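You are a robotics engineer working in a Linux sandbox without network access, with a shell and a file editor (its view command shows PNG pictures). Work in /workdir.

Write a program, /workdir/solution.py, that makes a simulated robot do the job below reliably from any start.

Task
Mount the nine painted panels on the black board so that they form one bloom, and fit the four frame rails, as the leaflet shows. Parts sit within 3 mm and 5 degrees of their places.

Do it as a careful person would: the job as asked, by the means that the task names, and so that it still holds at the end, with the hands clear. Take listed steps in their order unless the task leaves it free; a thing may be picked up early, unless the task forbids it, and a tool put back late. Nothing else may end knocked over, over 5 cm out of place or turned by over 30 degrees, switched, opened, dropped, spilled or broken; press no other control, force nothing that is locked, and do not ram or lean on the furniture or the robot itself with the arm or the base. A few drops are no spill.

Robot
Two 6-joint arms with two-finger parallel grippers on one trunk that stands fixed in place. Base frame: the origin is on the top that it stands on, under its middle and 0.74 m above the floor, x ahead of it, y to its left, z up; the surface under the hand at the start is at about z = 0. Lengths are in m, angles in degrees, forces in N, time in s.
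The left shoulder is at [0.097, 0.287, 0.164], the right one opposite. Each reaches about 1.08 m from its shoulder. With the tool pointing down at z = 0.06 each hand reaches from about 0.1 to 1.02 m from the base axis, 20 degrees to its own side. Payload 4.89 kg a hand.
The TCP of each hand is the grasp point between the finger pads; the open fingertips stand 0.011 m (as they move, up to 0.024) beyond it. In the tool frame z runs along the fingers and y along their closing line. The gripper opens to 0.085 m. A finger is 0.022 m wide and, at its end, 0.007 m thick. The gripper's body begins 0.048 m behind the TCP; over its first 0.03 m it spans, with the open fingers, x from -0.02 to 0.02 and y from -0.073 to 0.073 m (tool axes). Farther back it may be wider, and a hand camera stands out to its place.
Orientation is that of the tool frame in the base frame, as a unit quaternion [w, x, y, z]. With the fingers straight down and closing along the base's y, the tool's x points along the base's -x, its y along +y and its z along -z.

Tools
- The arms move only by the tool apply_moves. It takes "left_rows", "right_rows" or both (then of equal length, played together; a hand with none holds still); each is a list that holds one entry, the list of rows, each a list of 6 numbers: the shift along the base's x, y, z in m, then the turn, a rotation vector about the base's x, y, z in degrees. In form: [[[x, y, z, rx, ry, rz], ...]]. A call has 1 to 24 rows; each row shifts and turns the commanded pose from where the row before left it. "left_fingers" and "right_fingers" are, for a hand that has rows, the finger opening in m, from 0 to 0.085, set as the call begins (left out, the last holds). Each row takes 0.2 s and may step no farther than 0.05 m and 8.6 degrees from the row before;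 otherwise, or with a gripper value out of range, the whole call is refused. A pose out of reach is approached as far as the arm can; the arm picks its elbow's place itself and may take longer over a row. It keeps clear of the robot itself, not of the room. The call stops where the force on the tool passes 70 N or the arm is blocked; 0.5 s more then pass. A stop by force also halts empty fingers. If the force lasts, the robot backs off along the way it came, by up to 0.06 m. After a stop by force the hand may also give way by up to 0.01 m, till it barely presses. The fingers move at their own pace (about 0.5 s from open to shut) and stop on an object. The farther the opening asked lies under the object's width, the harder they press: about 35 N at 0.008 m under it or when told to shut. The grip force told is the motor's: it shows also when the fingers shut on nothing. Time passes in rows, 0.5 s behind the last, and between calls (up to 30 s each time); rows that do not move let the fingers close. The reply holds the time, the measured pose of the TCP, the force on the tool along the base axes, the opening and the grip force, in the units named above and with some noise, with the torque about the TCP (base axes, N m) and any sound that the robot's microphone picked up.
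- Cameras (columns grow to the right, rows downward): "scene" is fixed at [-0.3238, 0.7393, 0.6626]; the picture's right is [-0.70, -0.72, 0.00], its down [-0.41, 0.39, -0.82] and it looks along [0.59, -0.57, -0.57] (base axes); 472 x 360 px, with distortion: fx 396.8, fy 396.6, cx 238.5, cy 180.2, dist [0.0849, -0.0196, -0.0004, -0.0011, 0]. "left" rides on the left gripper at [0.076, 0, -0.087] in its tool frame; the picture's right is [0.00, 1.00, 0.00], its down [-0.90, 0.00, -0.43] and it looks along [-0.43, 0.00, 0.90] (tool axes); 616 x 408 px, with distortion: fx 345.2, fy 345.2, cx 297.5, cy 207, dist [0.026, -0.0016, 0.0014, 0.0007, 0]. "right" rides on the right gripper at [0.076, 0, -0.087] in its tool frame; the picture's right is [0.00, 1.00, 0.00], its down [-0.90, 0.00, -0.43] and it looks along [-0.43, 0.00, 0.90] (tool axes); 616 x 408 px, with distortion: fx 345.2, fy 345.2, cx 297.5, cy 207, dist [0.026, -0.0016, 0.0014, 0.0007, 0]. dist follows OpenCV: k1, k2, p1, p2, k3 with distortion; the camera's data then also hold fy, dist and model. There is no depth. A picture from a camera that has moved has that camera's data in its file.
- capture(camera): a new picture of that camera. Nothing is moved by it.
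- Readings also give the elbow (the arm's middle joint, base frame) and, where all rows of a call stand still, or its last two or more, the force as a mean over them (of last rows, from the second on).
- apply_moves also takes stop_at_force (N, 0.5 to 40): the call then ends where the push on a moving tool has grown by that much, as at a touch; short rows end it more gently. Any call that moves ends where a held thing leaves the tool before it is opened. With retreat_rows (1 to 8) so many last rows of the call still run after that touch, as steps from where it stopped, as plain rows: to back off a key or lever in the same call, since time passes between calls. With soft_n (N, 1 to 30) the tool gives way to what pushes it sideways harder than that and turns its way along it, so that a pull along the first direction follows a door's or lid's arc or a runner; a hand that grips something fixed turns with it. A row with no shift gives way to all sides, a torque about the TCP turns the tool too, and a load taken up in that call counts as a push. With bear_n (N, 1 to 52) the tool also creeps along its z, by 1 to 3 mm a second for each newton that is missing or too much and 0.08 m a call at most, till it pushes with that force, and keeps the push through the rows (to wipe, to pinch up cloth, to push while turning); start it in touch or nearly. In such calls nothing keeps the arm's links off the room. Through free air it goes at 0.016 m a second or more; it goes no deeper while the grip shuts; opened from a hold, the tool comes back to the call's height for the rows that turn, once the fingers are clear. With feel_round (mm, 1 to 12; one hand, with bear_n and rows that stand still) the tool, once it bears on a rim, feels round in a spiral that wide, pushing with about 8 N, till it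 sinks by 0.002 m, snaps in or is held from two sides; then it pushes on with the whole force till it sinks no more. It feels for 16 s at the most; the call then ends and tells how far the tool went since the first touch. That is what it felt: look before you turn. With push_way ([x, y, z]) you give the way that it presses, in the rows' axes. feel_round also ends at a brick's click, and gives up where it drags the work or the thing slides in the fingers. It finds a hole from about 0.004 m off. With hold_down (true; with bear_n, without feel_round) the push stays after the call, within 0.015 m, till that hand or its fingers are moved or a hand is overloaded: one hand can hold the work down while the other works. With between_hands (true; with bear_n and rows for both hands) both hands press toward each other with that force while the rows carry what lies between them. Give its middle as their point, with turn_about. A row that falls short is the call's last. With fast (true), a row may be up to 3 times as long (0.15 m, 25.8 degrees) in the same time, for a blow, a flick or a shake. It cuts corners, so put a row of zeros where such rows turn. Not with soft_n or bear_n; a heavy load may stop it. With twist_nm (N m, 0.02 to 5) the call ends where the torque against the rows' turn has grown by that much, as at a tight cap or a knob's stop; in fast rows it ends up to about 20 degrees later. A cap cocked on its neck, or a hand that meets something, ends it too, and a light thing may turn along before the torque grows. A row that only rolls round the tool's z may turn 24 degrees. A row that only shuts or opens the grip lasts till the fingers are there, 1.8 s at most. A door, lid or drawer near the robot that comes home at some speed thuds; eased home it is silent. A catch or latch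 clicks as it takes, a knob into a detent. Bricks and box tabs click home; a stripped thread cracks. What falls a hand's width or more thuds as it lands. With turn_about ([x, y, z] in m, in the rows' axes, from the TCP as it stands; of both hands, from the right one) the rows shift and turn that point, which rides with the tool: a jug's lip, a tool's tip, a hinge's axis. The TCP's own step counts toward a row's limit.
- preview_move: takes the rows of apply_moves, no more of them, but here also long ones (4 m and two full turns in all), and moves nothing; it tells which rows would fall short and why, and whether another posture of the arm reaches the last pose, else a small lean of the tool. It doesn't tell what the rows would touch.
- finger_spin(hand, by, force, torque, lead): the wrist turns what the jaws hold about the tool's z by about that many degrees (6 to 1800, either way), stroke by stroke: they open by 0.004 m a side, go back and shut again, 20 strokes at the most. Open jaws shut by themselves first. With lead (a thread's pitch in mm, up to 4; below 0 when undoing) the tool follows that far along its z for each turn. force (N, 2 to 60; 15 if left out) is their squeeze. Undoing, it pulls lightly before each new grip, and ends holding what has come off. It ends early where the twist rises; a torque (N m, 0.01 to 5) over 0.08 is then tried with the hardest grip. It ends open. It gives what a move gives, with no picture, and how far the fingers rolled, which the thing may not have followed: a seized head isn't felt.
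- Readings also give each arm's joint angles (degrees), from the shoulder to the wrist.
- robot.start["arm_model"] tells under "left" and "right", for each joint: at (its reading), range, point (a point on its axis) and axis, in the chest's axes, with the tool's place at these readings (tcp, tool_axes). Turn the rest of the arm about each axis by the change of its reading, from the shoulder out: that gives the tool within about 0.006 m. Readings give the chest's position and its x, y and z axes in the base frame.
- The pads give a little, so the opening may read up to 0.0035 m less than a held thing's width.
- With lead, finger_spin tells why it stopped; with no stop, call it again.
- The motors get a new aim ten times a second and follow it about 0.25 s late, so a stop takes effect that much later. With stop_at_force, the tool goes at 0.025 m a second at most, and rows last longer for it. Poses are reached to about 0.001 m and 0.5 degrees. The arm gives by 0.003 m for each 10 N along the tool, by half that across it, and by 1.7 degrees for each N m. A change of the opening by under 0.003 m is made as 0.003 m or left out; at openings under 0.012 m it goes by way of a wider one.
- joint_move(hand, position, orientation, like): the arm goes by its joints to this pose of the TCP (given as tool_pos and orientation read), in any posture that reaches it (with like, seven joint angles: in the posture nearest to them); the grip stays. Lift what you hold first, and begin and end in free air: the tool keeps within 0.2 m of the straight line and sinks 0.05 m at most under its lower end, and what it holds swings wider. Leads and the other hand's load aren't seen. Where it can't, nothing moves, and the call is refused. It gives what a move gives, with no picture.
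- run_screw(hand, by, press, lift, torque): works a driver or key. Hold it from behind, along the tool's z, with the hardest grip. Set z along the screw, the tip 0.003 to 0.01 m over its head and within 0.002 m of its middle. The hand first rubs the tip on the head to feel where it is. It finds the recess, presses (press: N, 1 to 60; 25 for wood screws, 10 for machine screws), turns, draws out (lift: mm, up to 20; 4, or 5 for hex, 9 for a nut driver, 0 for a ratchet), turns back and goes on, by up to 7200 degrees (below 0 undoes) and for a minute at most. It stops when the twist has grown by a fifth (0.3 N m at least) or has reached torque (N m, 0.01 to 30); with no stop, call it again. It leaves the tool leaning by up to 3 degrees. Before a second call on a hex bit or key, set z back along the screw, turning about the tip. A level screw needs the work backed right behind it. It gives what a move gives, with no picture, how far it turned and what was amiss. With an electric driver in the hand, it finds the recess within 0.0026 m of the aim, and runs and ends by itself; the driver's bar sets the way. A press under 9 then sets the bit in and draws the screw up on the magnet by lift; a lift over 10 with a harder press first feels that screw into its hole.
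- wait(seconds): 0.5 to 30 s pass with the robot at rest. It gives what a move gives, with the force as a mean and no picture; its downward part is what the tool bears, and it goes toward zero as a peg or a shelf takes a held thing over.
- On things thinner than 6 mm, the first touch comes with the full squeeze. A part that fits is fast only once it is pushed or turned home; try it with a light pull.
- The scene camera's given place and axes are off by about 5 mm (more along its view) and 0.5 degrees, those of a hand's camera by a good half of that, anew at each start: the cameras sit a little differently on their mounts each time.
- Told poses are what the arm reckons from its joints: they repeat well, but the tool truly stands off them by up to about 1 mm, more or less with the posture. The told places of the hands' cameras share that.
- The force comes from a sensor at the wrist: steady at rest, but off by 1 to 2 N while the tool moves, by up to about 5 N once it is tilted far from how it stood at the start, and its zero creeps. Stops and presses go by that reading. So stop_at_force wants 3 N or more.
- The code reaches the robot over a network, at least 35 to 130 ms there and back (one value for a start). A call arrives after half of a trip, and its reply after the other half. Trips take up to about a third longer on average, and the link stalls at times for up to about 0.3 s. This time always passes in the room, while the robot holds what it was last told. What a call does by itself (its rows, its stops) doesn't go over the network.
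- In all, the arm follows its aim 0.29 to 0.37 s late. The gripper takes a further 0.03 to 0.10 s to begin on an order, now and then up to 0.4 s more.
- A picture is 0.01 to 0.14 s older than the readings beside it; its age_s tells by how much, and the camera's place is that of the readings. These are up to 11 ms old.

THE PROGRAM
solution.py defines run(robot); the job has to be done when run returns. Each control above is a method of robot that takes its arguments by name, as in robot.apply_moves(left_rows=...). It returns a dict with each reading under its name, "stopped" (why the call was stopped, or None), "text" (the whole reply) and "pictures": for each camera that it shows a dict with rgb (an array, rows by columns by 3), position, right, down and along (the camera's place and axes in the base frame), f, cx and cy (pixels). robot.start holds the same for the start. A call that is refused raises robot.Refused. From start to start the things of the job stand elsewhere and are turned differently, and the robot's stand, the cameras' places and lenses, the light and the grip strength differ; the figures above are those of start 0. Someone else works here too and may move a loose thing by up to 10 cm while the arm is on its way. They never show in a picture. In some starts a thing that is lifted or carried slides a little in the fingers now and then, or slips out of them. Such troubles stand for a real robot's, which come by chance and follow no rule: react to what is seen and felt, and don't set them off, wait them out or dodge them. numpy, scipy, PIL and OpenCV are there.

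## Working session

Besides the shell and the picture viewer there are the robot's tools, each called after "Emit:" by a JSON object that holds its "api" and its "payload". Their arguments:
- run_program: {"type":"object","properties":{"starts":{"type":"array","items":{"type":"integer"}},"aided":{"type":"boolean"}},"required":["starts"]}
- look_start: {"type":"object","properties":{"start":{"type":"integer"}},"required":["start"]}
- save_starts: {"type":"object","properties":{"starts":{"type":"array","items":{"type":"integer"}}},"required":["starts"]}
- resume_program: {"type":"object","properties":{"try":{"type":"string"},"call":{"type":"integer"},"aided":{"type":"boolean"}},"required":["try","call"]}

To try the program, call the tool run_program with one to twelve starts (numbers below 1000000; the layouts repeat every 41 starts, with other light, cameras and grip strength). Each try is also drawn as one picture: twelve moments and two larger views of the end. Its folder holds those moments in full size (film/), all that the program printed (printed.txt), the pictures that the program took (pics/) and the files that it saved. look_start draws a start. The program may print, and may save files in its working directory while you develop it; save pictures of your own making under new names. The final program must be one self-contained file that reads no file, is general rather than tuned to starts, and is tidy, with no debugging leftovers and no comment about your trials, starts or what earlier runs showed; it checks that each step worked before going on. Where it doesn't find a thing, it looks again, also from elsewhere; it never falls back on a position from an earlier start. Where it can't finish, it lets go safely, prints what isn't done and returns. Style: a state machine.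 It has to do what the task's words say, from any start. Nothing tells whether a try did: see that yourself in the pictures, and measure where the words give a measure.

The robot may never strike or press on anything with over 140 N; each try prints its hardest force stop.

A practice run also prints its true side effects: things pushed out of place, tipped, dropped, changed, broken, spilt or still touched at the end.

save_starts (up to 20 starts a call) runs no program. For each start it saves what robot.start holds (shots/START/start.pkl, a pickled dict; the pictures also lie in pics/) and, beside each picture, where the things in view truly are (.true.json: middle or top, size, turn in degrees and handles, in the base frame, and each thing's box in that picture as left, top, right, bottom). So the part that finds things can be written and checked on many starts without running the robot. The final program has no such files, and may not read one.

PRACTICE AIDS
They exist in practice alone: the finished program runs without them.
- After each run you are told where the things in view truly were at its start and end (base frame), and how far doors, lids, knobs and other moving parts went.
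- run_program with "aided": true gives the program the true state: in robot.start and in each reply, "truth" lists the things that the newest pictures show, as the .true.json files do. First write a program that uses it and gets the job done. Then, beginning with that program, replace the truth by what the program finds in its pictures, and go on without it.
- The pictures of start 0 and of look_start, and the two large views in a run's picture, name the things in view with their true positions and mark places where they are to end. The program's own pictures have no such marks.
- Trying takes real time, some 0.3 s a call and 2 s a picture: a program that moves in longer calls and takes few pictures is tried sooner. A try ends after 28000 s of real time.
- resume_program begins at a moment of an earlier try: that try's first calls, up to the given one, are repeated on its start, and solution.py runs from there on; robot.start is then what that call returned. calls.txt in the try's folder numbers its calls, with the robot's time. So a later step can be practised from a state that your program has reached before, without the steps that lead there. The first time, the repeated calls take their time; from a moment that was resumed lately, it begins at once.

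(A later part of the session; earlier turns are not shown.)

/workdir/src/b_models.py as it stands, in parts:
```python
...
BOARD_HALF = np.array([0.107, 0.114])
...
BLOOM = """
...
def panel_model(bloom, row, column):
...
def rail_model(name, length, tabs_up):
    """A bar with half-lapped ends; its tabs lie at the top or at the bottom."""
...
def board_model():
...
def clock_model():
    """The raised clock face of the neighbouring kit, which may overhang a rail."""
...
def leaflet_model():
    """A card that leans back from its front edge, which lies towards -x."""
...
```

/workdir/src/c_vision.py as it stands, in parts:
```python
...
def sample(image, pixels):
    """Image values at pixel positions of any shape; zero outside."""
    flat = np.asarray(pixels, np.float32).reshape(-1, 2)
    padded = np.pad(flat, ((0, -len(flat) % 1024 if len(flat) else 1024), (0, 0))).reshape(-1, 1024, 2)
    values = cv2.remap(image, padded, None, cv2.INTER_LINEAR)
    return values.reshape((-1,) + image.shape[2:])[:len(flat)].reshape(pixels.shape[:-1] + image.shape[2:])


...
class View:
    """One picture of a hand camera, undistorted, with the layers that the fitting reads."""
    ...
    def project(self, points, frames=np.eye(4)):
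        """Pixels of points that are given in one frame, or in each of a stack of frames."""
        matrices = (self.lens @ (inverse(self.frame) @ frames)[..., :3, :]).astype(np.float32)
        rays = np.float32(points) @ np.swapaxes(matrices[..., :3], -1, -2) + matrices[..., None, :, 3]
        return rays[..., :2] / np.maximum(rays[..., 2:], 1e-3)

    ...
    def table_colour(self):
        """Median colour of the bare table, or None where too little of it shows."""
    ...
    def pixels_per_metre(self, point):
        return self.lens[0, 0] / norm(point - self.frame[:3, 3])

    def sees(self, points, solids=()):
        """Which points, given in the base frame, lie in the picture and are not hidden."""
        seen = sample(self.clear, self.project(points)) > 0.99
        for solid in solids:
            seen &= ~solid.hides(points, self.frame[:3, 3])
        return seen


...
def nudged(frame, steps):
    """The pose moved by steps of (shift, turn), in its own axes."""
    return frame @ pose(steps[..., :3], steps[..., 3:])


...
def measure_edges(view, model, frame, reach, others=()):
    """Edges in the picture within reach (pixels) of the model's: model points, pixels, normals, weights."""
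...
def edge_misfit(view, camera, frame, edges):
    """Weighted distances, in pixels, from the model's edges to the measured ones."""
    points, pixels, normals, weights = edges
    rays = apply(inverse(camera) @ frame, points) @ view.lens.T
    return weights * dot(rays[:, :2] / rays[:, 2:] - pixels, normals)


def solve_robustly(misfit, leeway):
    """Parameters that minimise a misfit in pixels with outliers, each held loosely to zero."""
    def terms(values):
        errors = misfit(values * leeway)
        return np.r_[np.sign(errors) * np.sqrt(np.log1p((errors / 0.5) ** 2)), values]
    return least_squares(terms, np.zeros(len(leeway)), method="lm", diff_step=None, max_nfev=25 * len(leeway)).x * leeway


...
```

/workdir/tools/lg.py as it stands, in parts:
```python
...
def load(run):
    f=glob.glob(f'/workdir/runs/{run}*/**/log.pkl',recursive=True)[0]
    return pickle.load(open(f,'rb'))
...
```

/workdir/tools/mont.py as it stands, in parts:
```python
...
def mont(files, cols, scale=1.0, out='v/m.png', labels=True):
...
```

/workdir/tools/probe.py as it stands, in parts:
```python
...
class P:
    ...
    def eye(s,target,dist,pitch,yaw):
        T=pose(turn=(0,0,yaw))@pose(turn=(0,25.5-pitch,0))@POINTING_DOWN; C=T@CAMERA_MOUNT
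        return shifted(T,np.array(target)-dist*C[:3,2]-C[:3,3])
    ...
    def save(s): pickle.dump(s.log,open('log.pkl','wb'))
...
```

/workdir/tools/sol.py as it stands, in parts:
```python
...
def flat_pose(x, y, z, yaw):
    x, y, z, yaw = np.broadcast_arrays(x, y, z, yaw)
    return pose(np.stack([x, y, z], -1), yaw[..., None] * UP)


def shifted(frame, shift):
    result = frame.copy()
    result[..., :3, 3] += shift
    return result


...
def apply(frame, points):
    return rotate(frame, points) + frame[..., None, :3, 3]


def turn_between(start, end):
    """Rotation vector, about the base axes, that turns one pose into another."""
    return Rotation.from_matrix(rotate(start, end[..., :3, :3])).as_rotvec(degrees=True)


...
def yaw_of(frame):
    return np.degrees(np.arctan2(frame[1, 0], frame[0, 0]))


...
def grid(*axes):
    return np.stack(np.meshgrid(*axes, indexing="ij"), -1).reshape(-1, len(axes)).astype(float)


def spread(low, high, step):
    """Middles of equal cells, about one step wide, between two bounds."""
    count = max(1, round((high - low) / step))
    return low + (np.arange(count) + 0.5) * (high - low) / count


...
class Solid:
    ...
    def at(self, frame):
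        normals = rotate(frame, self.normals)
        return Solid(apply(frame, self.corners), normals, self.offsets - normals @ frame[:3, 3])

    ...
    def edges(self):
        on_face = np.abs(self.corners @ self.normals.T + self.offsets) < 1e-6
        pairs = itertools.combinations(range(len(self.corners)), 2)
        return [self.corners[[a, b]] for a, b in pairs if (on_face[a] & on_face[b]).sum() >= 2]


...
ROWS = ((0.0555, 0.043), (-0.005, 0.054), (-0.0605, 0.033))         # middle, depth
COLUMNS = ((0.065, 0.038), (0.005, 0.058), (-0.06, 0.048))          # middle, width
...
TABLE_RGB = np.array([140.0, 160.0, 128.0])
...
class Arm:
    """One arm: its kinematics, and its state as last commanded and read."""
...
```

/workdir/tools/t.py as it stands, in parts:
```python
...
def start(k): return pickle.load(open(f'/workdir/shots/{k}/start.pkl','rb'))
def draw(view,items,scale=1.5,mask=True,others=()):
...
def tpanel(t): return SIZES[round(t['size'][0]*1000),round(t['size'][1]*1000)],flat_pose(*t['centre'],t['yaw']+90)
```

```bash
cd /workdir; cat src/d_arm.py; cat tools/t.py tools/build.py tools/probe.py tools/cal1.py
```

```text
# ---------------------------------------------------------------- the arms

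POINTING_DOWN = pose(turn=(0, 180, 0))
CAMERA_MOUNT = pose((0.076, 0, -0.087)) @ pose(turn=(0, -25.5, 0)) @ pose(turn=(0, 0, 90))
MAX_OPENING = 0.085
UPPER_ARM, FOREARM, WRIST_LINK, TOOL_LENGTH, SIDE_OFFSET = 0.425, 0.392, 0.1, 0.242, 0.134
JOINT_LOW = np.array([-165, -90, 12, -60, 15, -170])
JOINT_HIGH = np.array([165, 107, 161, 265, 165, 170])
# Capsules: base, shoulder, upper arm, elbow, forearm, two wrist links, gripper, knuckles, camera, fingers.
LINK_RADII = np.array([0.095, 0.09, 0.047, 0.064, 0.052, 0.044, 0.07, 0.044, 0.022, 0.016, 0.014])
FIRST_HAND_LINK = 5
POST = np.array([[[0, 0, 0], [0, 0, 0.07]], [[-0.07, 0, 0.09], [0.04, 0, 0.09]], [[0, 0, 0.1], [-0.19, 0, 0.7]]])
POST_RADII = np.array([0.045, 0.02, 0.03])


def tip_reach(opening):
    """How far the fingertips stand beyond the TCP; they swing out as they close."""
    return np.sqrt(0.05715 ** 2 - (opening / 2 - 0.0052) ** 2) - 0.0325


def hand_balls(opening):
    """The fingers, knuckles, body and camera as balls in the tool frame: middles and radii."""
    tip, inner = tip_reach(opening), opening / 2
    groups = [(grid((-0.0075, 0, 0.0075), (-inner - 0.0035, inner + 0.0035), (tip - 0.0035, tip - 0.011)), 0.0036),
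              (grid((-0.006, 0.006), (-inner - 0.006, inner + 0.006), (tip - 0.022, tip - 0.032)), 0.0065),
              (grid((0,), (-inner - 0.012, inner + 0.012), (tip - 0.046,)), 0.014),
              (grid((0,), (-0.035 - inner * 0.45, 0, 0.035 + inner * 0.45), (-0.05, -0.075)), 0.021),
              (grid((0,), (0,), (-0.1, -0.14, -0.18)), 0.045),
              (grid((-0.05,), (0,), (-0.11,)), 0.025),
              (grid((0.08,), (0,), (-0.095,)), 0.024)]
    return np.vstack([g for g, _ in groups]), np.concatenate([np.full(len(g), r) for g, r in groups])


class Arm:
    """One arm: its kinematics, and its state as last commanded and read."""

    def __init__(self, name, start):
        self.name = name
        self.side = 1 if name == "left" else -1
        self.shoulder = np.array(start["arm_model"][name]["point"][0]) + start["chest position"]
        self.read(start)
        self.aim = self.pose.copy()
        self.aim[:3, :3] = Rotation.from_matrix(np.transpose(start["arm_model"][name]["tool_axes"])).as_matrix()
        self.mount = inverse(self.aim) @ camera_pose(start["pictures"][name])
        self.correction = np.eye(4)
        self.board = None

    def read(self, reply):
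        self.pose = pose(reply[self.name + "_tool_pos"])
        self.pose[:3, :3] = Rotation.from_quat(np.roll(reply[self.name + "_orientation"], -1)).as_matrix()
        self.opening = reply[self.name + "_width"]
        self.squeeze = reply[self.name + "_grasp_force"]
        self.force = np.array(reply[self.name + "_contact_force"])

    def wrist_frame(self, places, fingers):
        """Heading of the arm's plane, its two level axes, and the direction of the wrist link."""
        reach = places - TOOL_LENGTH * fingers - self.shoulder
        radius = np.maximum(norm(reach[:, :2]), SIDE_OFFSET + 1e-6)
        heading = np.arctan2(reach[:, 1], reach[:, 0]) + self.side * np.arcsin(SIDE_OFFSET / radius)
        outward = np.c_[np.cos(heading), np.sin(heading), np.zeros(len(heading))]
        across = np.cross(UP, outward)
        return heading, outward, across, unit(np.cross(fingers, across))

    def solve(self, tools, opening=MAX_OPENING):
        """Joint angles and link capsules for a stack of tool poses."""
        places, closing, fingers = tools[:, :3, 3], tools[:, :3, 1], tools[:, :3, 2]
        heading, outward, across, link = self.wrist_frame(places, fingers)
        wrist = places - TOOL_LENGTH * fingers
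        hinge = wrist - WRIST_LINK * link
        out, up = dot(hinge - self.shoulder, outward), hinge[:, 2] - self.shoulder[2]
        bend = np.arccos(np.clip((out ** 2 + up ** 2 - UPPER_ARM ** 2 - FOREARM ** 2)
                                 / (2 * UPPER_ARM * FOREARM), -1, 1))
        lift = np.arctan2(out, up) - np.arctan2(FOREARM * np.sin(bend), UPPER_ARM + FOREARM * np.cos(bend))
        ahead = -tools[:, :3, 0]
        joints = np.degrees(np.c_[-self.side * heading, lift, bend,
                                  lift + bend + np.arctan2(link[:, 2], dot(link, outward)),
                                  np.arccos(np.clip(-self.side * dot(fingers, across), -1, 1)),
                                  self.side * np.arctan2(dot(ahead, np.cross(link, fingers)), dot(ahead, link))])
        shoulder = np.broadcast_to(self.shoulder, places.shape)
        elbow = shoulder + UPPER_ARM * (np.sin(lift)[:, None] * outward + np.cos(lift)[:, None] * UP)
        inward = -self.side * across
        knuckles, camera = places - 0.06 * fingers, (tools @ CAMERA_MOUNT)[:, :3, 3]
        ends = [(shoulder * [1, 1, 0], shoulder), (shoulder, shoulder + 0.142 * inward),
                (shoulder + 0.138 * inward, elbow + 0.138 * inward), (elbow, elbow + 0.138 * inward),
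                (elbow, hinge - SIDE_OFFSET * inward), (hinge - SIDE_OFFSET * inward, hinge),
                (hinge + 0.008 * link, wrist), (wrist - 0.024 * fingers, places - 0.08 * fingers),
                (knuckles - 0.05 * closing, knuckles + 0.05 * closing), (camera, camera),
                (places - opening / 2 * closing, places + opening / 2 * closing)]
        return joints, np.array(ends).transpose(2, 0, 1, 3)

    def room(self, tools, other_links=None, opening=MAX_OPENING):
        """For each tool pose, the gap to the robot itself; -1 where a joint is out of range."""
        joints, links = self.solve(tools, opening)
        hand = slice(FIRST_HAND_LINK, None)
        pairs = [(hand, links[:, :3], LINK_RADII[:3]), (slice(1, None), POST, POST_RADII)]
        if other_links is not None:
            pairs.append((slice(1, None), other_links, LINK_RADII))
        gaps = [(segment_distances(links[:, mine], theirs) - LINK_RADII[mine, None] - radii).min((1, 2))
                for mine, theirs, radii in pairs]
        in_range = ((joints > JOINT_LOW) & (joints < JOINT_HIGH)).all(1)
        return np.where(in_range, np.min(gaps, 0), -1.0)

    def clearance(self, tools, solids, opening, load=None):
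        """For each tool pose, the gap from the hand, wrist and load (points in the tool frame) to the solids."""
        middles, radii = hand_balls(opening)
        if load is not None:
            middles, radii = np.vstack([middles, load]), np.r_[radii, np.zeros(len(load))]
        wrist = self.solve(tools)[1][:, 4:8].reshape(len(tools), -1, 3)
        points = np.concatenate([apply(tools, middles), wrist], 1)
        radii = np.r_[radii, np.full(wrist.shape[1], 0.058)]
        gaps = np.full(len(tools), 1.0)
        low, high = points.min((0, 1)) - 0.1, points.max((0, 1)) + 0.1
        for solid in solids:
            if (solid.corners.max(0) > low).all() and (solid.corners.min(0) < high).all():
                gaps = np.minimum(gaps, (solid.distance(points) - radii).min(1))
        return gaps

    def leg(self, start, end, curved=False):
        """Tool poses, a row apart, along a line or an arc round the base; the wrist rolls within its range."""
        rolls = self.solve(np.array([start, end]))[0][:, 5]
        offsets = np.array([start[:3, 3], end[:3, 3]]) - self.shoulder
        radii, bearings = norm(offsets[:, :2]), np.arctan2(offsets[:, 1], offsets[:, 0])

        def along(count):
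            share = np.linspace(0, 1, count + 1)[:, None]
            blend = lambda a, b: a + share * (b - a)
            places = blend(*offsets)
            if curved:
                places[:, :2] = blend(*radii) * np.c_[np.cos(blend(*bearings)), np.sin(blend(*bearings))]
            places += self.shoulder
            fingers = unit(blend(start[:3, 2], end[:3, 2]))
            link = self.wrist_frame(places, fingers)[3]
            roll = np.radians(self.side * blend(*rolls))
            back = -(np.cos(roll) * link + np.sin(roll) * np.cross(link, fingers))
            tools = pose(places)
            tools[:, :3, :3] = np.stack([back, np.cross(fingers, back), fingers], -1)
            return tools

        rough = along(12)
        shifts, turns = gap_between(rough[:-1], rough[1:])
        return along(max(1, int(np.ceil(12 * max(shifts.max() / 0.042, turns.max() / 7.5)))))[1:]

    def station(self, bearing, radius, height, roll=0.0):
        """Tool pose that points down at a place given round the arm's base; bearings count outward."""
        bearing = np.radians(self.side * bearing)
        place = self.shoulder * [1, 1, 0] + [radius * np.cos(bearing), radius * np.sin(bearing), height]
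        heading = np.degrees(self.wrist_frame(place[None], -UP[None])[0][0])
        return flat_pose(*place, heading + roll) @ POINTING_DOWN


def line(start, end, step=0.04):
    """Tool poses, a row apart, along a straight line with the shortest turn."""
    shift, turn = end[:3, 3] - start[:3, 3], turn_between(start, end)
    count = max(1, int(np.ceil(max(norm(shift) / step, norm(turn) / 7.5))))
    share = np.arange(1, count + 1)[:, None] / count
    tools = pose(turn=share * turn) @ start
    tools[:, :3, 3] = start[:3, 3] + share * shift
    return tools


def rows_along(start, tools):
    before = np.concatenate([start[None], tools[:-1]])
    return np.c_[tools[:, :3, 3] - before[:, :3, 3], turn_between(before, tools)].tolist()


def camera_pose(picture):
    frame = pose(picture["position"])
    frame[:3, :3] = Rotation.from_matrix(np.c_[picture["right"], picture["down"], picture["along"]]).as_matrix()
    return frame
import sys; sys.path.insert(0,'/workdir/tools')
import build; open('/workdir/tools/sol.py','w').write(build.source())
from sol import *
from lg import load,bgr,mont
import pickle,json,glob,time
np.set_printoptions(precision=3,suppress=True,linewidth=170)
def start(k): return pickle.load(open(f'/workdir/shots/{k}/start.pkl','rb'))
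def draw(view,items,scale=1.5,mask=True,others=()):
    im=cv2.cvtColor((view.rgb*view.balance).clip(0,255).astype(np.uint8),cv2.COLOR_RGB2BGR)
    im=cv2.resize(im,None,fx=scale,fy=scale,interpolation=cv2.INTER_CUBIC)
    if mask:
        c,_=cv2.findContours(cv2.resize(view.clear,None,fx=scale,fy=scale).round().astype(np.uint8),cv2.RETR_LIST,cv2.CHAIN_APPROX_SIMPLE); cv2.drawContours(im,c,-1,(0,255,255),1)
    for it in items:
        m,f=it[:2]; ch=unhidden(view,m,f,others)[1]; ch=ch[edge_weights(m,eyes_in(view,f[None]))[0,ch]>0]
        for u in view.project(m.edge_points[ch],f):
            if np.abs(u).max()<5000: cv2.circle(im,tuple(np.round(((u+.5)*scale-.5)*16).astype(int)),14,(255,0,255),-1,cv2.LINE_AA,4)
        if len(it)>2:
            u=view.project(np.zeros((1,3)),f)[0]*scale
            if np.abs(u).max()<5000: cv2.putText(im,it[2],tuple(u.astype(int)),0,.45,(0,0,0),3); cv2.putText(im,it[2],tuple(u.astype(int)),0,.45,(255,255,255),1)
    return im
SIZES={(round(w*1000),round(d*1000)):(r,c) for r,(x,d) in enumerate(ROWS) for c,(y,w) in enumerate(COLUMNS)}
def tpanel(t): return SIZES[round(t['size'][0]*1000),round(t['size'][1]*1000)],flat_pose(*t['centre'],t['yaw']+90)
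import glob,sys,os,base64,textwrap
def source():
    s=''.join(open(f).read() for f in sorted(glob.glob('/workdir/src/*.py')))
    b=base64.b64encode(open('/workdir/v/bloom.webp','rb').read()).decode() if os.path.exists('/workdir/v/bloom.webp') else ''
    return s.replace('@BLOOM@','\n'.join(textwrap.wrap(b,116)))
if __name__=='__main__':
    s=source(); open('/workdir/tools/sol.py','w').write(s)
    if 'dev' in sys.argv: s+=open('/workdir/tools/dev.py').read()
    if 'lib' not in sys.argv: open('/workdir/solution.py','w').write(s)

import pickle
class P:
    def __init__(s,robot):
        s.r=robot; s.a={h:Arm(h,robot.start) for h in('left','right')}; s.log=[]; s.last=robot.start
    def play(s,h,tools,fingers=None,rest=0,**kw):
        a=s.a[h]; rows=rows_along(a.aim,tools)+[[0.]*6]*rest
        for i in range(0,len(rows),24):
            k={h+'_rows':[rows[i:i+24]]}
            if fingers is not None: k[h+'_fingers']=fingers
            s.last=s.r.apply_moves(**k,**kw); a.read(s.last)
            if s.last['stopped']: break
        a.aim=tools[-1].copy(); d,t=gap_between(a.aim,a.pose)
        if s.last['stopped'] and 'changed by as much' in s.last['stopped']: a.aim[2,3]=a.pose[2,3]
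        elif d>.002 or t>1: print('SHORT',h,d,t,s.last['stopped'],s.last['text'][-200:]); a.aim=a.pose.copy()
        return s.last
    def go(s,h,T,fingers=None,rest=2): return s.play(h,s.a[h].leg(s.a[h].aim,T),fingers,rest)
    def snap(s,h,name=''):
        r=s.r.capture(camera=h); pic=dict(r['pictures'][h]); pic['rgb']=np.array(pic['rgb'])
        s.log.append(dict(name=name,cam=h,pic=pic,truth=r.get('truth'),opening=s.a[h].opening,tool=s.a[h].pose,mount=s.a[h].mount,other=s.a['left' if h=='right' else 'right'].pose)); return r
    def eye(s,target,dist,pitch,yaw):
        T=pose(turn=(0,0,yaw))@pose(turn=(0,25.5-pitch,0))@POINTING_DOWN; C=T@CAMERA_MOUNT
        return shifted(T,np.array(target)-dist*C[:3,2]-C[:3,3])
    def look(s,h,target,dist,pitch,yaw,name='',fingers=None):
        T=s.eye(target,dist,pitch,yaw); a=s.a[h]; o=s.a['left' if h=='right' else 'right']
        path=a.leg(a.aim,T)
        if a.room(path,o.solve(o.pose[None])[1][0]).min()<.005 or a.clearance(path,s.solids,.085).min()<.02: print('skip',name,yaw); return
        s.go(h,T,fingers); return s.snap(h,name)
    def save(s): pickle.dump(s.log,open('log.pkl','wb'))
def T(x,y,z,yaw=0): return flat_pose(x,y,z,yaw)@POINTING_DOWN
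def show(tag,r,h): print(tag,r['time'],r[h+'_tool_pos'],r[h+'_orientation'],r[h+'_contact_force'],r[h+'_ft_torque'],r[h+'_width'],(r['stopped'] or '')[:70])
from t import *
L=load('009'); arm=Arm('left',start(4)); B=board_model()
V=[]
for e in L:
    arm.opening=e['opening']; V.append(View(e['pic'],arm))
board=flat_pose(.3326,.0284,0,0)
arm.correction=pose((.0021,.0003,-.00145),np.degrees([0,.0044,.0005]))
use=[v for v,e in zip(V,L) if e['name']=='board']
for reach in(4,2,2):
    E=[measure_edges(v,B,board,reach) for v in use]
    f=lambda s:np.concatenate([edge_misfit(v,nudged(v.frame,s[:6]),nudged(board,s[6:]),e) for v,e in zip(use,E)])
    s=solve_robustly(f,np.array([.003]*3+[.4]*3+[.003,.003,.001,.2,.2,1]))
    arm.correction=nudged(arm.correction,s[:6]); board=nudged(board,s[6:]); print(np.median(np.abs(f(0*s))),[len(e[0]) for e in E])
print(arm.correction[:3,3]*1000,turn_between(np.eye(4),arm.correction),board[:3,3]*1000,turn_between(np.eye(4),board))
arm.board=board
for v,e in zip(V,L):
    if v.sees(apply(board,B.skin_points)).mean()>.3 and e['name']!='finger':
        f=polish(v,B,board,[.003,.003,.003,.3,.3,.5]); d=inverse(board)@f; print(e['name'],v.tool[:3,3],round(yaw_of(v.tool)),(d[:3,3]*1000).round(2),turn_between(np.eye(4),d).round(2))
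pickle.dump((arm.correction,board),open('v/cal4.pkl','wb'))
ims=[]
for i in(72,74,77,50):
    arm.opening=L[i]['opening']; ims.append(draw(View(L[i]['pic'],arm),[(B,board)],1.3))
mont(ims,2,1,'v/a.png')
```

```bash
cd /workdir; cat tools/lg.py tools/mont.py; cat > tools/cal2.py <<'E'
from t import *
L=load('009'); arm=Arm('left',start(4)); B=board_model()
V=[]
for e in L:
    arm.opening=e['opening']; V.append(View(e['pic'],arm))
arm.correction,board=pickle.load(open('v/cal4.pkl','rb'))
use=[v for v,e in zip(V,L) if e['name'] in('board','detail') or (e['name'].startswith('panel') and v.sees(apply(board,B.skin_points)).mean()>.5)]
print(len(use))
for reach in(4,2,2):
    E=[measure_edges(v,B,board,reach) for v in use]
    f=lambda s:np.concatenate([edge_misfit(v,nudged(v.frame,s[:6]),nudged(board,s[6:]),e) for v,e in zip(use,E)])
    t=time.time(); s=solve_robustly(f,np.array([.003]*3+[.4]*3+[.003,.003,.001,.2,.2,1]))
    arm.correction=nudged(arm.correction,s[:6]); board=nudged(board,s[6:]); print(np.median(np.abs(f(0*s))),time.time()-t)
print(arm.correction[:3,3]*1000,turn_between(np.eye(4),arm.correction),board[:3,3]*1000,turn_between(np.eye(4),board))
pickle.dump((arm.correction,board),open('v/cal4.pkl','wb'))
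print([ (e['name']) for e in L]); print(L[0]['truth'])
E
cd /workdir && python3 tools/cal2.py
```

```text
import pickle,sys,glob,cv2,numpy as np
sys.path.insert(0,'/workdir/tools')
from mont import mont
def load(run):
    f=glob.glob(f'/workdir/runs/{run}*/**/log.pkl',recursive=True)[0]
    return pickle.load(open(f,'rb'))
def bgr(e): return cv2.cvtColor(np.ascontiguousarray(e['pic']['rgb']),cv2.COLOR_RGB2BGR)
import sys, cv2, numpy as np
def mont(files, cols, scale=1.0, out='v/m.png', labels=True):
    ims=[]
    for f in files:
        im=cv2.imread(f) if isinstance(f,str) else f
        im=cv2.resize(im,None,fx=scale,fy=scale,interpolation=cv2.INTER_CUBIC if scale>1 else cv2.INTER_AREA)
        if labels and isinstance(f,str): cv2.putText(im,f[-34:],(3,12),0,0.4,(0,255,255),1)
        ims.append(im)
    h=max(i.shape[0] for i in ims); w=max(i.shape[1] for i in ims)
    rows=(len(ims)+cols-1)//cols
    M=np.zeros((rows*h,cols*w,3),np.uint8)
    for k,i in enumerate(ims):
        M[k//cols*h:k//cols*h+i.shape[0],k%cols*w:k%cols*w+i.shape[1]]=i
    cv2.imwrite(out,M)
if __name__=='__main__':
    mont(sys.argv[4:],int(sys.argv[2]),float(sys.argv[3]),sys.argv[1])
21
0.22376380892130565 0.17902278900146484
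0.21559044192871182 0.1178431510925293
0.2151817510758097 0.07757329940795898
[ 1.83   1.278 -1.402] [0.132 0.288 0.027] [332.732  28.363   0.485] [-0.062  0.103 -0.032]
['panel0', 'panel0', 'panel0', 'panel0', 'panel0', 'panel0', 'panel1', 'panel1', 'panel1', 'panel1', 'panel1', 'panel1', 'panel2', 'panel2', 'panel2', 'panel2', 'panel3', 'panel3', 'panel3', 'panel3', 'panel3', 'panel3', 'panel4', 'panel4', 'panel4', 'panel4', 'panel4', 'panel4', 'panel5', 'panel5', 'panel5', 'panel5', 'panel5', 'panel5', 'panel6', 'panel6', 'panel6', 'panel6', 'panel6', 'panel6', 'panel7', 'panel7', 'panel7', 'panel7', 'panel8', 'panel8', 'panel8', 'panel8', 'board', 'board', 'board', 'board', 'board', 'board', 'detail', 'detail', 'detail', 'detail', 'detail', 'detail', 'detail', 'detail', 'detail', 'detail', 'detail', 'detail', 'rails', 'leaf', 'leaf', 'finger', 'finger', 'finger', 'own', 'own', 'own', 'own', 'own', 'own']
[{'name': 'painted panel', 'centre': [0.474, 0.188, 0.009], 'size': [0.038, 0.043, 0.018], 'yaw': -70.0, 'tilt': 0, 'foot_top_z': [0.0, 0.018]}, {'name': 'painted panel', 'centre': [0.41, 0.284, 0.009], 'size': [0.058, 0.043, 0.018], 'yaw': -73.0, 'tilt': 0, 'foot_top_z': [0.0, 0.018]}, {'name': 'painted panel', 'centre': [0.362, 0.481, 0.009], 'size': [0.048, 0.043, 0.018], 'yaw': 157.0, 'tilt': 0, 'foot_top_z': [0.0, 0.018]}, {'name': 'painted panel', 'centre': [0.174, 0.004, 0.009], 'size': [0.038, 0.054, 0.018], 'yaw': 66.0, 'tilt': 0, 'foot_top_z': [0.0, 0.018]}, {'name': 'painted panel', 'centre': [0.269, 0.251, 0.009], 'size': [0.058, 0.054, 0.018], 'yaw': -123.0, 'tilt': 0, 'foot_top_z': [0.0, 0.018]}, {'name': 'painted panel', 'centre': [0.529, 0.386, 0.009], 'size': [0.048, 0.054, 0.018], 'yaw': 10.0, 'tilt': 0, 'foot_top_z': [0.0, 0.018]}, {'name': 'painted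 panel', 'centre': [0.153, 0.11, 0.009], 'size': [0.038, 0.033, 0.018], 'yaw': -139.0, 'tilt': 0, 'foot_top_z': [0.0, 0.018]}, {'name': 'painted panel', 'centre': [0.173, 0.24, 0.009], 'size': [0.058, 0.033, 0.018], 'yaw': 129.0, 'tilt': 0, 'foot_top_z': [0.0, 0.018]}, {'name': 'painted panel', 'centre': [0.293, 0.347, 0.009], 'size': [0.048, 0.033, 0.018], 'yaw': -52.0, 'tilt': 0, 'foot_top_z': [0.0, 0.018]}, {'name': 'short frame rail', 'centre': [0.344, -0.146, 0.011], 'size': [0.214, 0.018, 0.022], 'yaw': 173.0, 'tilt': 0, 'foot_top_z': [0.0, 0.022]}, {'name': 'long frame rail', 'centre': [0.382, -0.2, 0.011], 'size': [0.228, 0.018, 0.022], 'yaw': -3.0, 'tilt': 0, 'foot_top_z': [0.0, 0.022]}, {'name': 'short frame rail', 'centre': [0.307, -0.278, 0.011], 'size': [0.214, 0.018, 0.022], 'yaw': -2.0, 'tilt': 0, 'foot_top_z': [0.0, 0.022]}, {'name': 'long frame rail', 'centre': [0.304, -0.342, 0.011], 'size': [0.228, 0.018, 0.022], 'yaw': -170.0, 'tilt': 0, 'foot_top_z': [0.0, 0.022]}, {'name': 'framing leaflet', 'centre': [0.617, 0.064, 0.133], 'size': [0.42, 0.193, 0.265], 'yaw': -90.0, 'tilt': 0, 'foot_top_z': [0.0, 0.265]}, {'name': 'back board', 'centre': [0.332, 0.03, 0.016], 'size': [0.228, 0.214, 0.031], 'yaw': -90.0, 'tilt': 0, 'foot_top_z': [0.0, 0.031]}, {'name': 'poured clock face', 'centre': [0.337, -0.43, 0.034], 'size': [0.17, 0.17, 0.008], 'yaw': -70.0, 'tilt': 0, 'foot_top_z': [0.03, 0.038]}]
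```

```bash
cd /workdir; cat > tools/atlas.py <<'E'
from t import *
L=load('009'); arm=Arm('left',start(4)); B=board_model()
arm.correction,arm.board=pickle.load(open('v/cal4.pkl','rb'))
dummy=np.random.rand(130,144,3).astype(np.float32)*255
K=4
atlas=np.zeros((130*K,144*K,3),np.float32); stacks={}; ims=[]
for i,e in enumerate(L[:48]):
    arm.opening=e['opening']; v=View(e['pic'],arm); tc=v.table_colour()
    k=int(e['name'][5]); rc=(k//3,k%3)
    ts=[t for t in e['truth'] if t['name']=='painted panel' and tpanel(t)[0]==rc]
    if not ts or tc is None: print('none',i); continue
    f=tpanel(ts[0])[1]; m=panel_model(dummy,*rc)
    for reach in (6,4,3,2):
        ed=measure_edges(v,m,f,reach); f=nudged(f,solve_robustly(lambda s:edge_misfit(v,v.frame,nudged(f,s),ed),np.array([.003,.003,.0005,.1,.1,2])))
    print(i,rc,tc,((f[:3,3]-ts[0]['centre'])*1000).round(1),round(yaw_of(f)-ts[0]['yaw']-90,1),np.median(np.abs(edge_misfit(v,v.frame,f,ed))).round(2),round(v.pixels_per_metre(f[:3,3])))
    d,w=ROWS[rc[0]][1],COLUMNS[rc[1]][1]
    xs=spread(d/2,-d/2,-.001/K); ys=spread(w/2,-w/2,-.001/K)
    P=grid(np.clip(xs,-d/2+.0008,d/2-.0008),np.clip(ys,-w/2+.0008,w/2-.0008),(0.009,))
    im=sample(v.rgb,v.project(P,f)).reshape(len(xs),len(ys),3)*TABLE_RGB/tc
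    stacks.setdefault(rc,[]).append(im)
    if i%6==0: ims.append(draw(v,[(m,f)],1))
for (r,c),s in stacks.items():
    top=round(1000*sum(x[1] for x in ROWS[:r]))*K; left=round(1000*sum(x[1] for x in COLUMNS[:c]))*K
    im=np.percentile(np.array(s),40,axis=0); atlas[top:top+im.shape[0],left:left+im.shape[1]]=im
np.save('v/atlas.npy',atlas)
cv2.imwrite('v/b.png',atlas.clip(0,255).astype(np.uint8)[...,::-1])
small=cv2.resize(atlas,(144,130),interpolation=cv2.INTER_AREA).clip(0,255).astype(np.uint8)[...,::-1]
for q in (50,70,80): print(q,len(cv2.imencode('.webp',small,[cv2.IMWRITE_WEBP_QUALITY,q])[1]))
cv2.imwrite('v/bloom.webp',small,[cv2.IMWRITE_WEBP_QUALITY,70])
rows=[np.hstack([cv2.resize(x,(130,130)) for x in (s+[s[0]*0]*6)[:6]]) for s in stacks.values()]
mont([atlas.clip(0,255).astype(np.uint8)[...,::-1].copy(),cv2.resize(np.vstack(rows),None,fx=.6,fy=.6).clip(0,255).astype(np.uint8)[...,::-1].copy()],2,1,'v/a.png')
E
python3 tools/atlas.py
```

```text
0 (0, 0) [130.029 144.451 119.339] [ 1.  -2.1 -2.1] -0.5 0.3 1893
1 (0, 0) [120.714 134.408 109.737] [ 1.6 -2.6 -2.5] 0.2 0.22 1893
2 (0, 0) [124.737 138.524 114.119] [ 2.  -2.  -2.9] 0.3 0.28 1890
3 (0, 0) [118.723 131.065 108.125] [ 1.3 -1.7 -1.6] 1.0 0.31 1908
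4 (0, 0) [127.317 139.896 116.309] [ 1.1 -3.5 -1.7] 0.1 0.14 1902
5 (0, 0) [115.614 128.697 104.629] [ 2.5 -1.3 -1.3] 0.4 0.21 1934
6 (0, 1) [123.619 136.952 112.062] [ 0.4 -1.4 -1.2] 0.2 0.28 1899
7 (0, 1) [122.863 136.901 111.673] [ 0.7 -1.3 -0.9] 0.0 0.22 1900
8 (0, 1) [119.146 132.267 107.981] [ 0.9 -1.3 -1. ] -0.1 0.23 1896
9 (0, 1) [110.125 122.287  99.612] [ 0.7 -1.1 -0.5] 0.1 0.27 1909
10 (0, 1) [111.732 124.503 100.777] [ 0.7 -2.1 -0.6] 0.0 0.12 1910
11 (0, 1) [119.007 132.31  107.645] [ 1.7 -0.7 -1. ] -0.2 0.25 1926
12 (0, 2) [114.693 128.077 103.75 ] [ 1.  -2.  -1.8] -359.7 0.34 1885
13 (0, 2) [128.384 143.345 116.382] [ 1.1 -1.5 -1.1] -359.8 0.15 1897
14 (0, 2) [132.248 147.712 120.973] [ 0.9 -0.9 -0.8] -359.8 0.2 1902
15 (0, 2) [118.425 132.226 107.327] [ 0.2 -2.7 -1.2] -360.0 0.15 1914
16 (1, 0) [132.483 147.555 121.505] [ 0.5 -1.9 -1. ] -0.5 0.18 1892
17 (1, 0) [114.623 128.65  105.19 ] [ 0.5 -1.7 -0.3] -0.4 0.14 1911
18 (1, 0) [123.815 138.713 113.316] [ 0.7 -2.1 -0.7] -0.4 0.14 1906
19 (1, 0) [120.53  134.971 110.891] [ 0.7 -1.8 -1.4] -0.4 0.17 1899
20 (1, 0) [124.308 139.173 113.769] [ 0.5 -3.4 -1.3] -0.3 0.13 1901
21 (1, 0) [117.343 131.408 107.076] [ 1.7 -1.2 -1. ] -0.7 0.13 1930
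22 (1, 1) [122.761 136.529 111.264] [ 0.3 -2.  -0.4] -0.3 0.2 1897
23 (1, 1) [112.986 126.102 102.35 ] [ 0.5 -2.2 -0.5] -0.1 0.12 1897
24 (1, 1) [116.212 129.443 105.591] [ 0.5 -1.8 -0.4] -0.3 0.14 1898
25 (1, 1) [108.451 120.88   98.877] [ 1.5 -1.  -1.2] 0.2 0.19 1697
26 (1, 1) [109.957 123.303  99.712] [ 1.5 -2.7 -1.2] 0.1 0.23 1610
27 (1, 1) [116.081 128.974 105.245] [ 4.1 -0.6 -2.2] -0.1 0.3 1481
28 (1, 2) [127.068 141.588 114.646] [ 0.6 -2.  -0.6] 0.0 0.28 1911
29 (1, 2) [120.796 134.563 108.963] [ 0.9 -2.2 -0.9] -0.3 0.2 1906
30 (1, 2) [128.723 143.038 116.22 ] [ 1.  -1.8 -0.9] -0.3 0.19 1913
31 (1, 2) [111.023 123.19  100.501] [ 0.7 -1.4 -0.7] -0.1 0.13 1911
32 (1, 2) [111.145 123.947 100.387] [ 0.7 -2.8 -1. ] -0.3 0.14 1918
33 (1, 2) [119.125 132.493 107.252] [ 1.6 -1.4 -0.6] -0.1 0.18 1931
34 (2, 0) [123.707 138.192 112.83 ] [ 0.7 -1.7 -1.2] 0.3 0.2 1892
35 (2, 0) [133.67  148.38  121.628] [ 1.1 -1.6 -1. ] 0.4 0.12 1891
36 (2, 0) [115.263 129.421 105.452] [ 1.  -1.4 -0.5] 0.3 0.16 1902
37 (2, 0) [132.785 148.63  122.209] [ 1.3 -1.2 -0.7] 0.5 0.1 1899
38 (2, 0) [130.148 145.065 119.142] [ 0.8 -3.2 -1.7] 0.5 0.1 1903
39 (2, 0) [120.395 134.768 109.534] [ 2.1 -0.9 -1.2] 0.4 0.16 1903
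40 (2, 1) [122.692 136.729 112.226] [ 0.4 -1.2 -1. ] -360.2 0.2 1889
41 (2, 1) [132.647 148.118 121.746] [ 0.9 -1.4 -1. ] -360.3 0.26 1883
42 (2, 1) [113.943 127.222 103.679] [ 1.  -1.1 -0.7] -360.5 0.15 1913
43 (2, 1) [104.757 117.465  95.416] [ 1.8 -0.4 -1.4] -360.4 0.26 1918
44 (2, 2) [122.181 136.435 110.831] [ 1.3 -1.7 -1.1] -0.5 0.13 1913
45 (2, 2) [126.861 141.481 115.624] [ 1.5 -1.5 -1.2] -0.1 0.26 1919
46 (2, 2) [128.045 142.493 116.196] [ 1.3 -1.4 -1.1] -0.5 0.08 1906
47 (2, 2) [130.834 145.99  118.469] [ 0.9 -3.1 -1.7] -0.4 0.13 1900
50 2620
70 3202
80 3934
```

View /workdir/v/a.png

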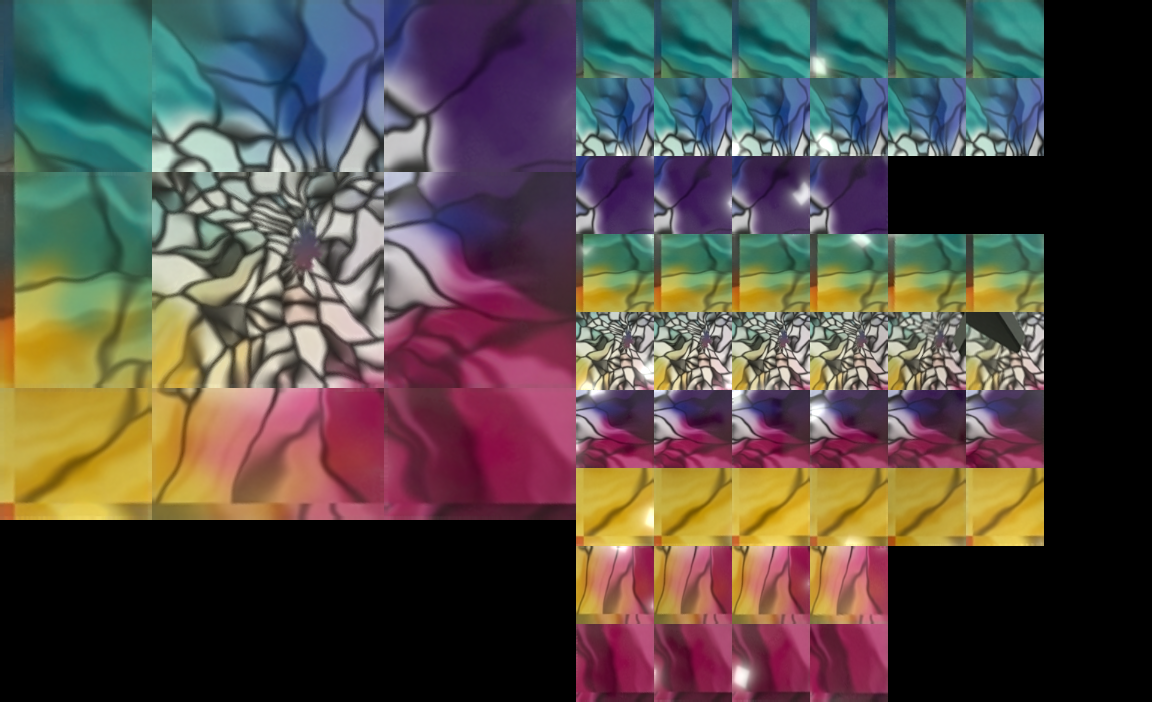

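```bash
cd /workdir; cat >> src/b_models.py <<'E'


def kit_models():
    """The nine panels by row and column, and the two kinds of rail."""
    picture = cv2.imdecode(np.frombuffer(base64.b64decode(BLOOM), np.uint8), cv2.IMREAD_COLOR)
    bloom = picture[..., ::-1].astype(np.float32)
    panels = {cell: panel_model(bloom, *cell) for cell in itertools.product(range(3), repeat=2)}
    return panels, rail_model("short rail", 2 * BOARD_HALF[0], False), rail_model("long rail", 2 * BOARD_HALF[1], True)
E
cat >> tools/t.py <<'E'
PAN,SHORT,LONG=kit_models(); BOARD,CLOCK,LEAF=board_model(),clock_model(),leaflet_model()
def tthing(t):
    n=t['name']; c=t['centre']
    if n=='painted panel': rc,f=tpanel(t); return PAN[rc],f
    if n=='short frame rail': return SHORT,flat_pose(*c,t['yaw'])
    if n=='long frame rail': return LONG,flat_pose(*c,t['yaw'])
    if n=='back board': return BOARD,flat_pose(c[0],c[1],0,t['yaw']+90)
    if n=='poured clock face': return CLOCK,flat_pose(c[0],c[1],0,0)
    if n=='framing leaflet': return LEAF,flat_pose(c[0],c[1],0,t['yaw']+90)
def tthings(truth): return [x for x in map(tthing,truth) if x]
def views(run,k,cal=None):
    L=load(run); arms={h:Arm(h,start(k)) for h in('left','right')}; V=[]
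    if cal: arms['left'].correction,arms['left'].board=pickle.load(open(cal,'rb'))
    for e in L:
        a=arms[e['cam']]; a.opening=e.get('opening',.085); v=View(e['pic'],a); tc=v.table_colour()
        if tc is not None: v.balance=np.float32(TABLE_RGB/tc)
        V.append(v)
    return L,V
E
cat > tools/x.py <<'E'
from t import *
L,V=views('009',4,'v/cal4.pkl')
ims=[]
for i in (60,62,64,66,67,68):
    it=[(m,shifted(f,[.0008,-.0016,0])) for m,f in tthings(L[i]['truth'])]
    ims.append(draw(V[i],it,1.3))
mont(ims,2,1,'v/a.png')
E
python3 tools/x.py
```

```text
(no output)
```

View /workdir/v/a.png

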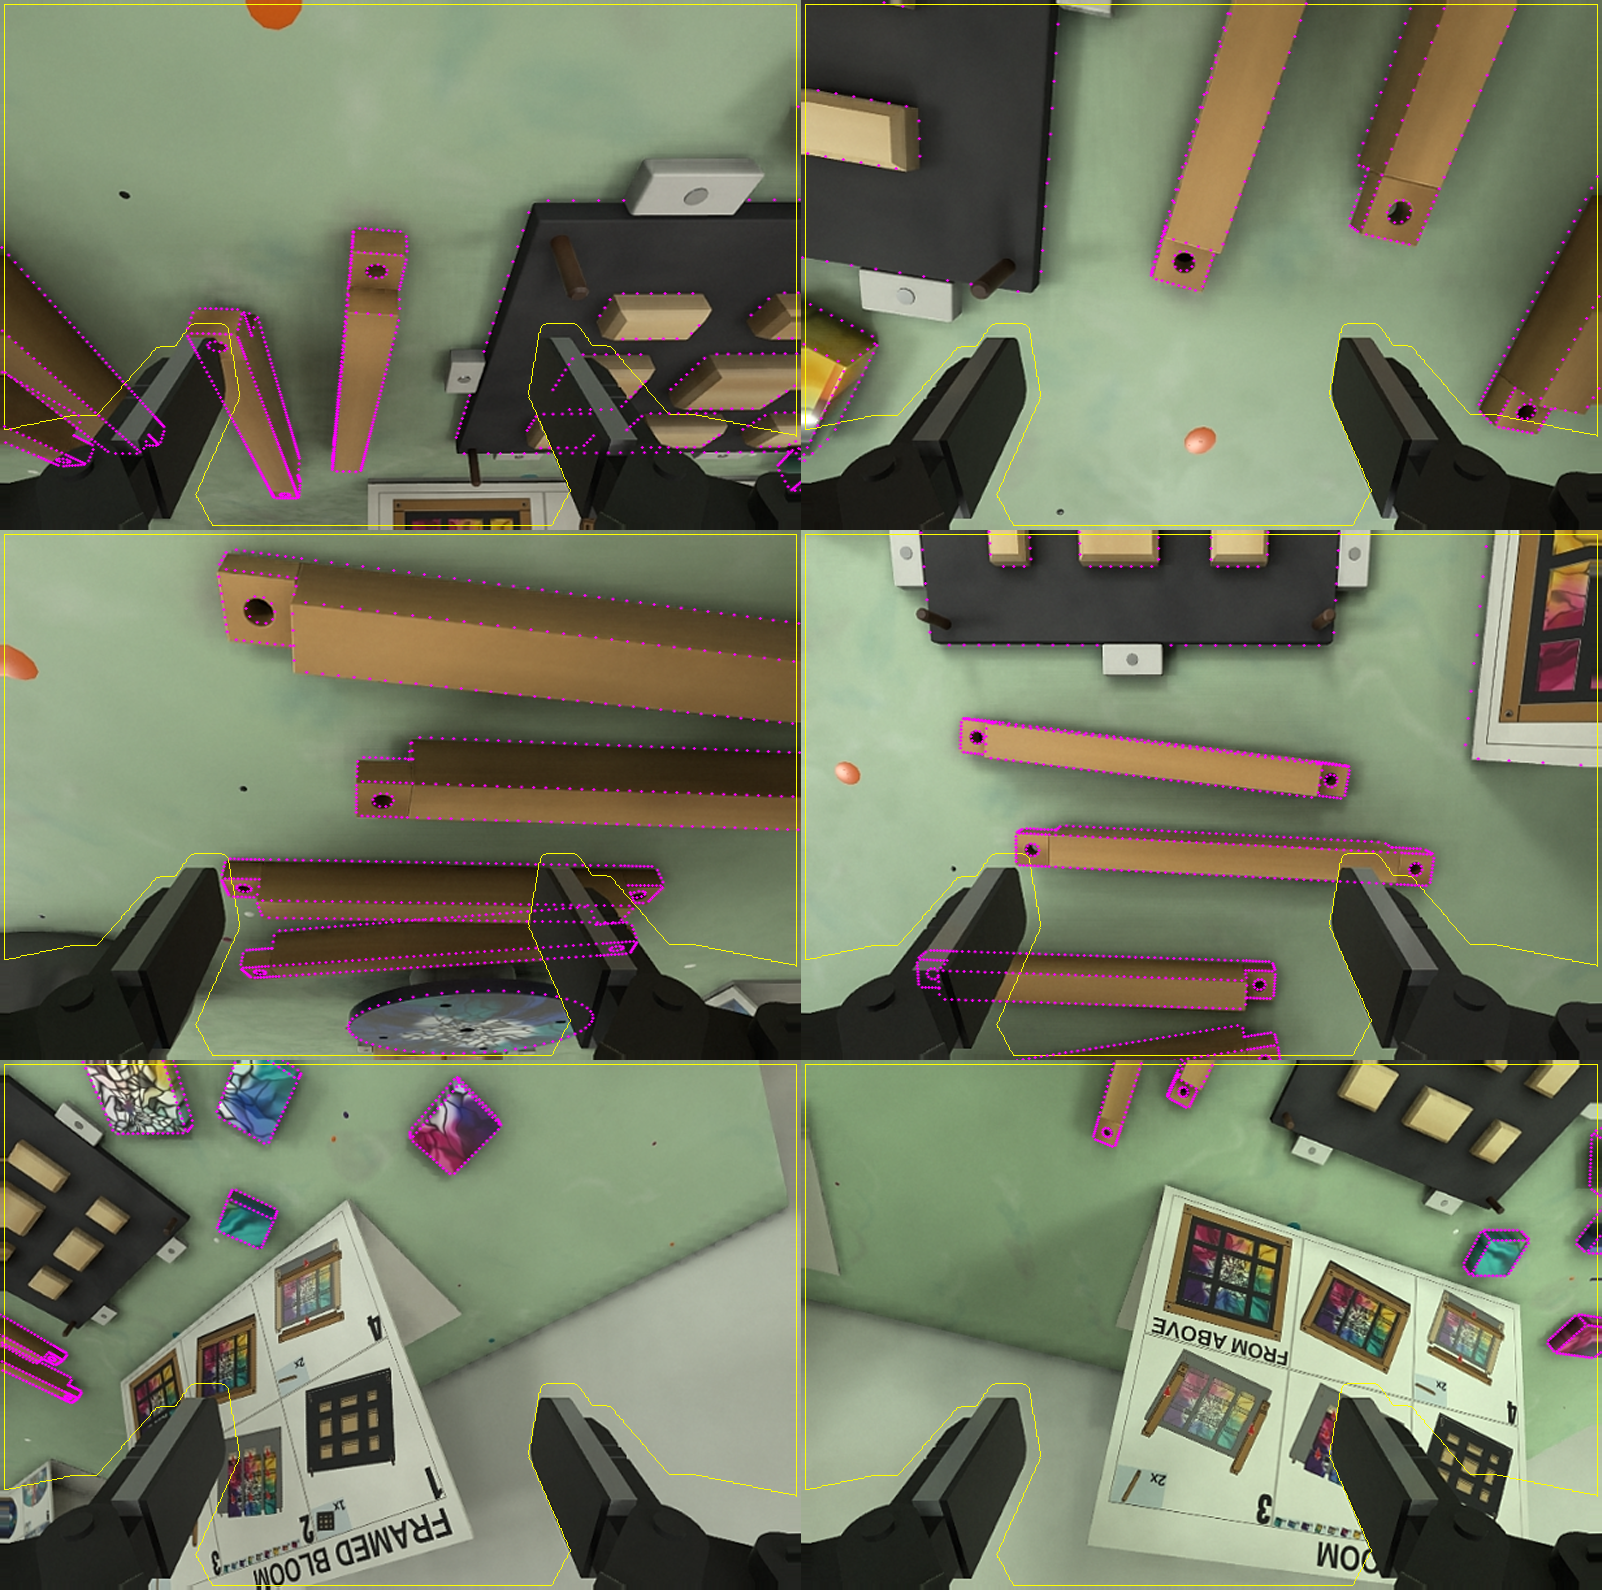

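```bash
cd /workdir; cat > tools/x.py <<'E'
from t import *
L,V=views('009',4,'v/cal4.pkl')
def wire(im,v,solid,sc,col=(255,0,255)):
    for a,b in solid.edges():
        P=v.project(a+np.linspace(0,1,30)[:,None]*(b-a))
        if np.abs(P).max()<5000: cv2.polylines(im,[np.round(((P+.5)*sc-.5)*16).astype(np.int32)],False,col,1,cv2.LINE_AA,4)
ims=[]
lf=flat_pose(.6178,.0624,0,0); bf=V[0].arm.board
for i in (60,66,67,68,54,56):
    im=draw(V[i],[],1.3,mask=False)
    wire(im,V[i],LEAF.solids[0].at(lf),1.3)
    for s in BOARD.solids[-6:]: wire(im,V[i],s.at(bf),1.3)
    ims.append(im)
mont(ims,2,1,'v/a.png')
E
python3 tools/x.py
```

```text
(no output)
```

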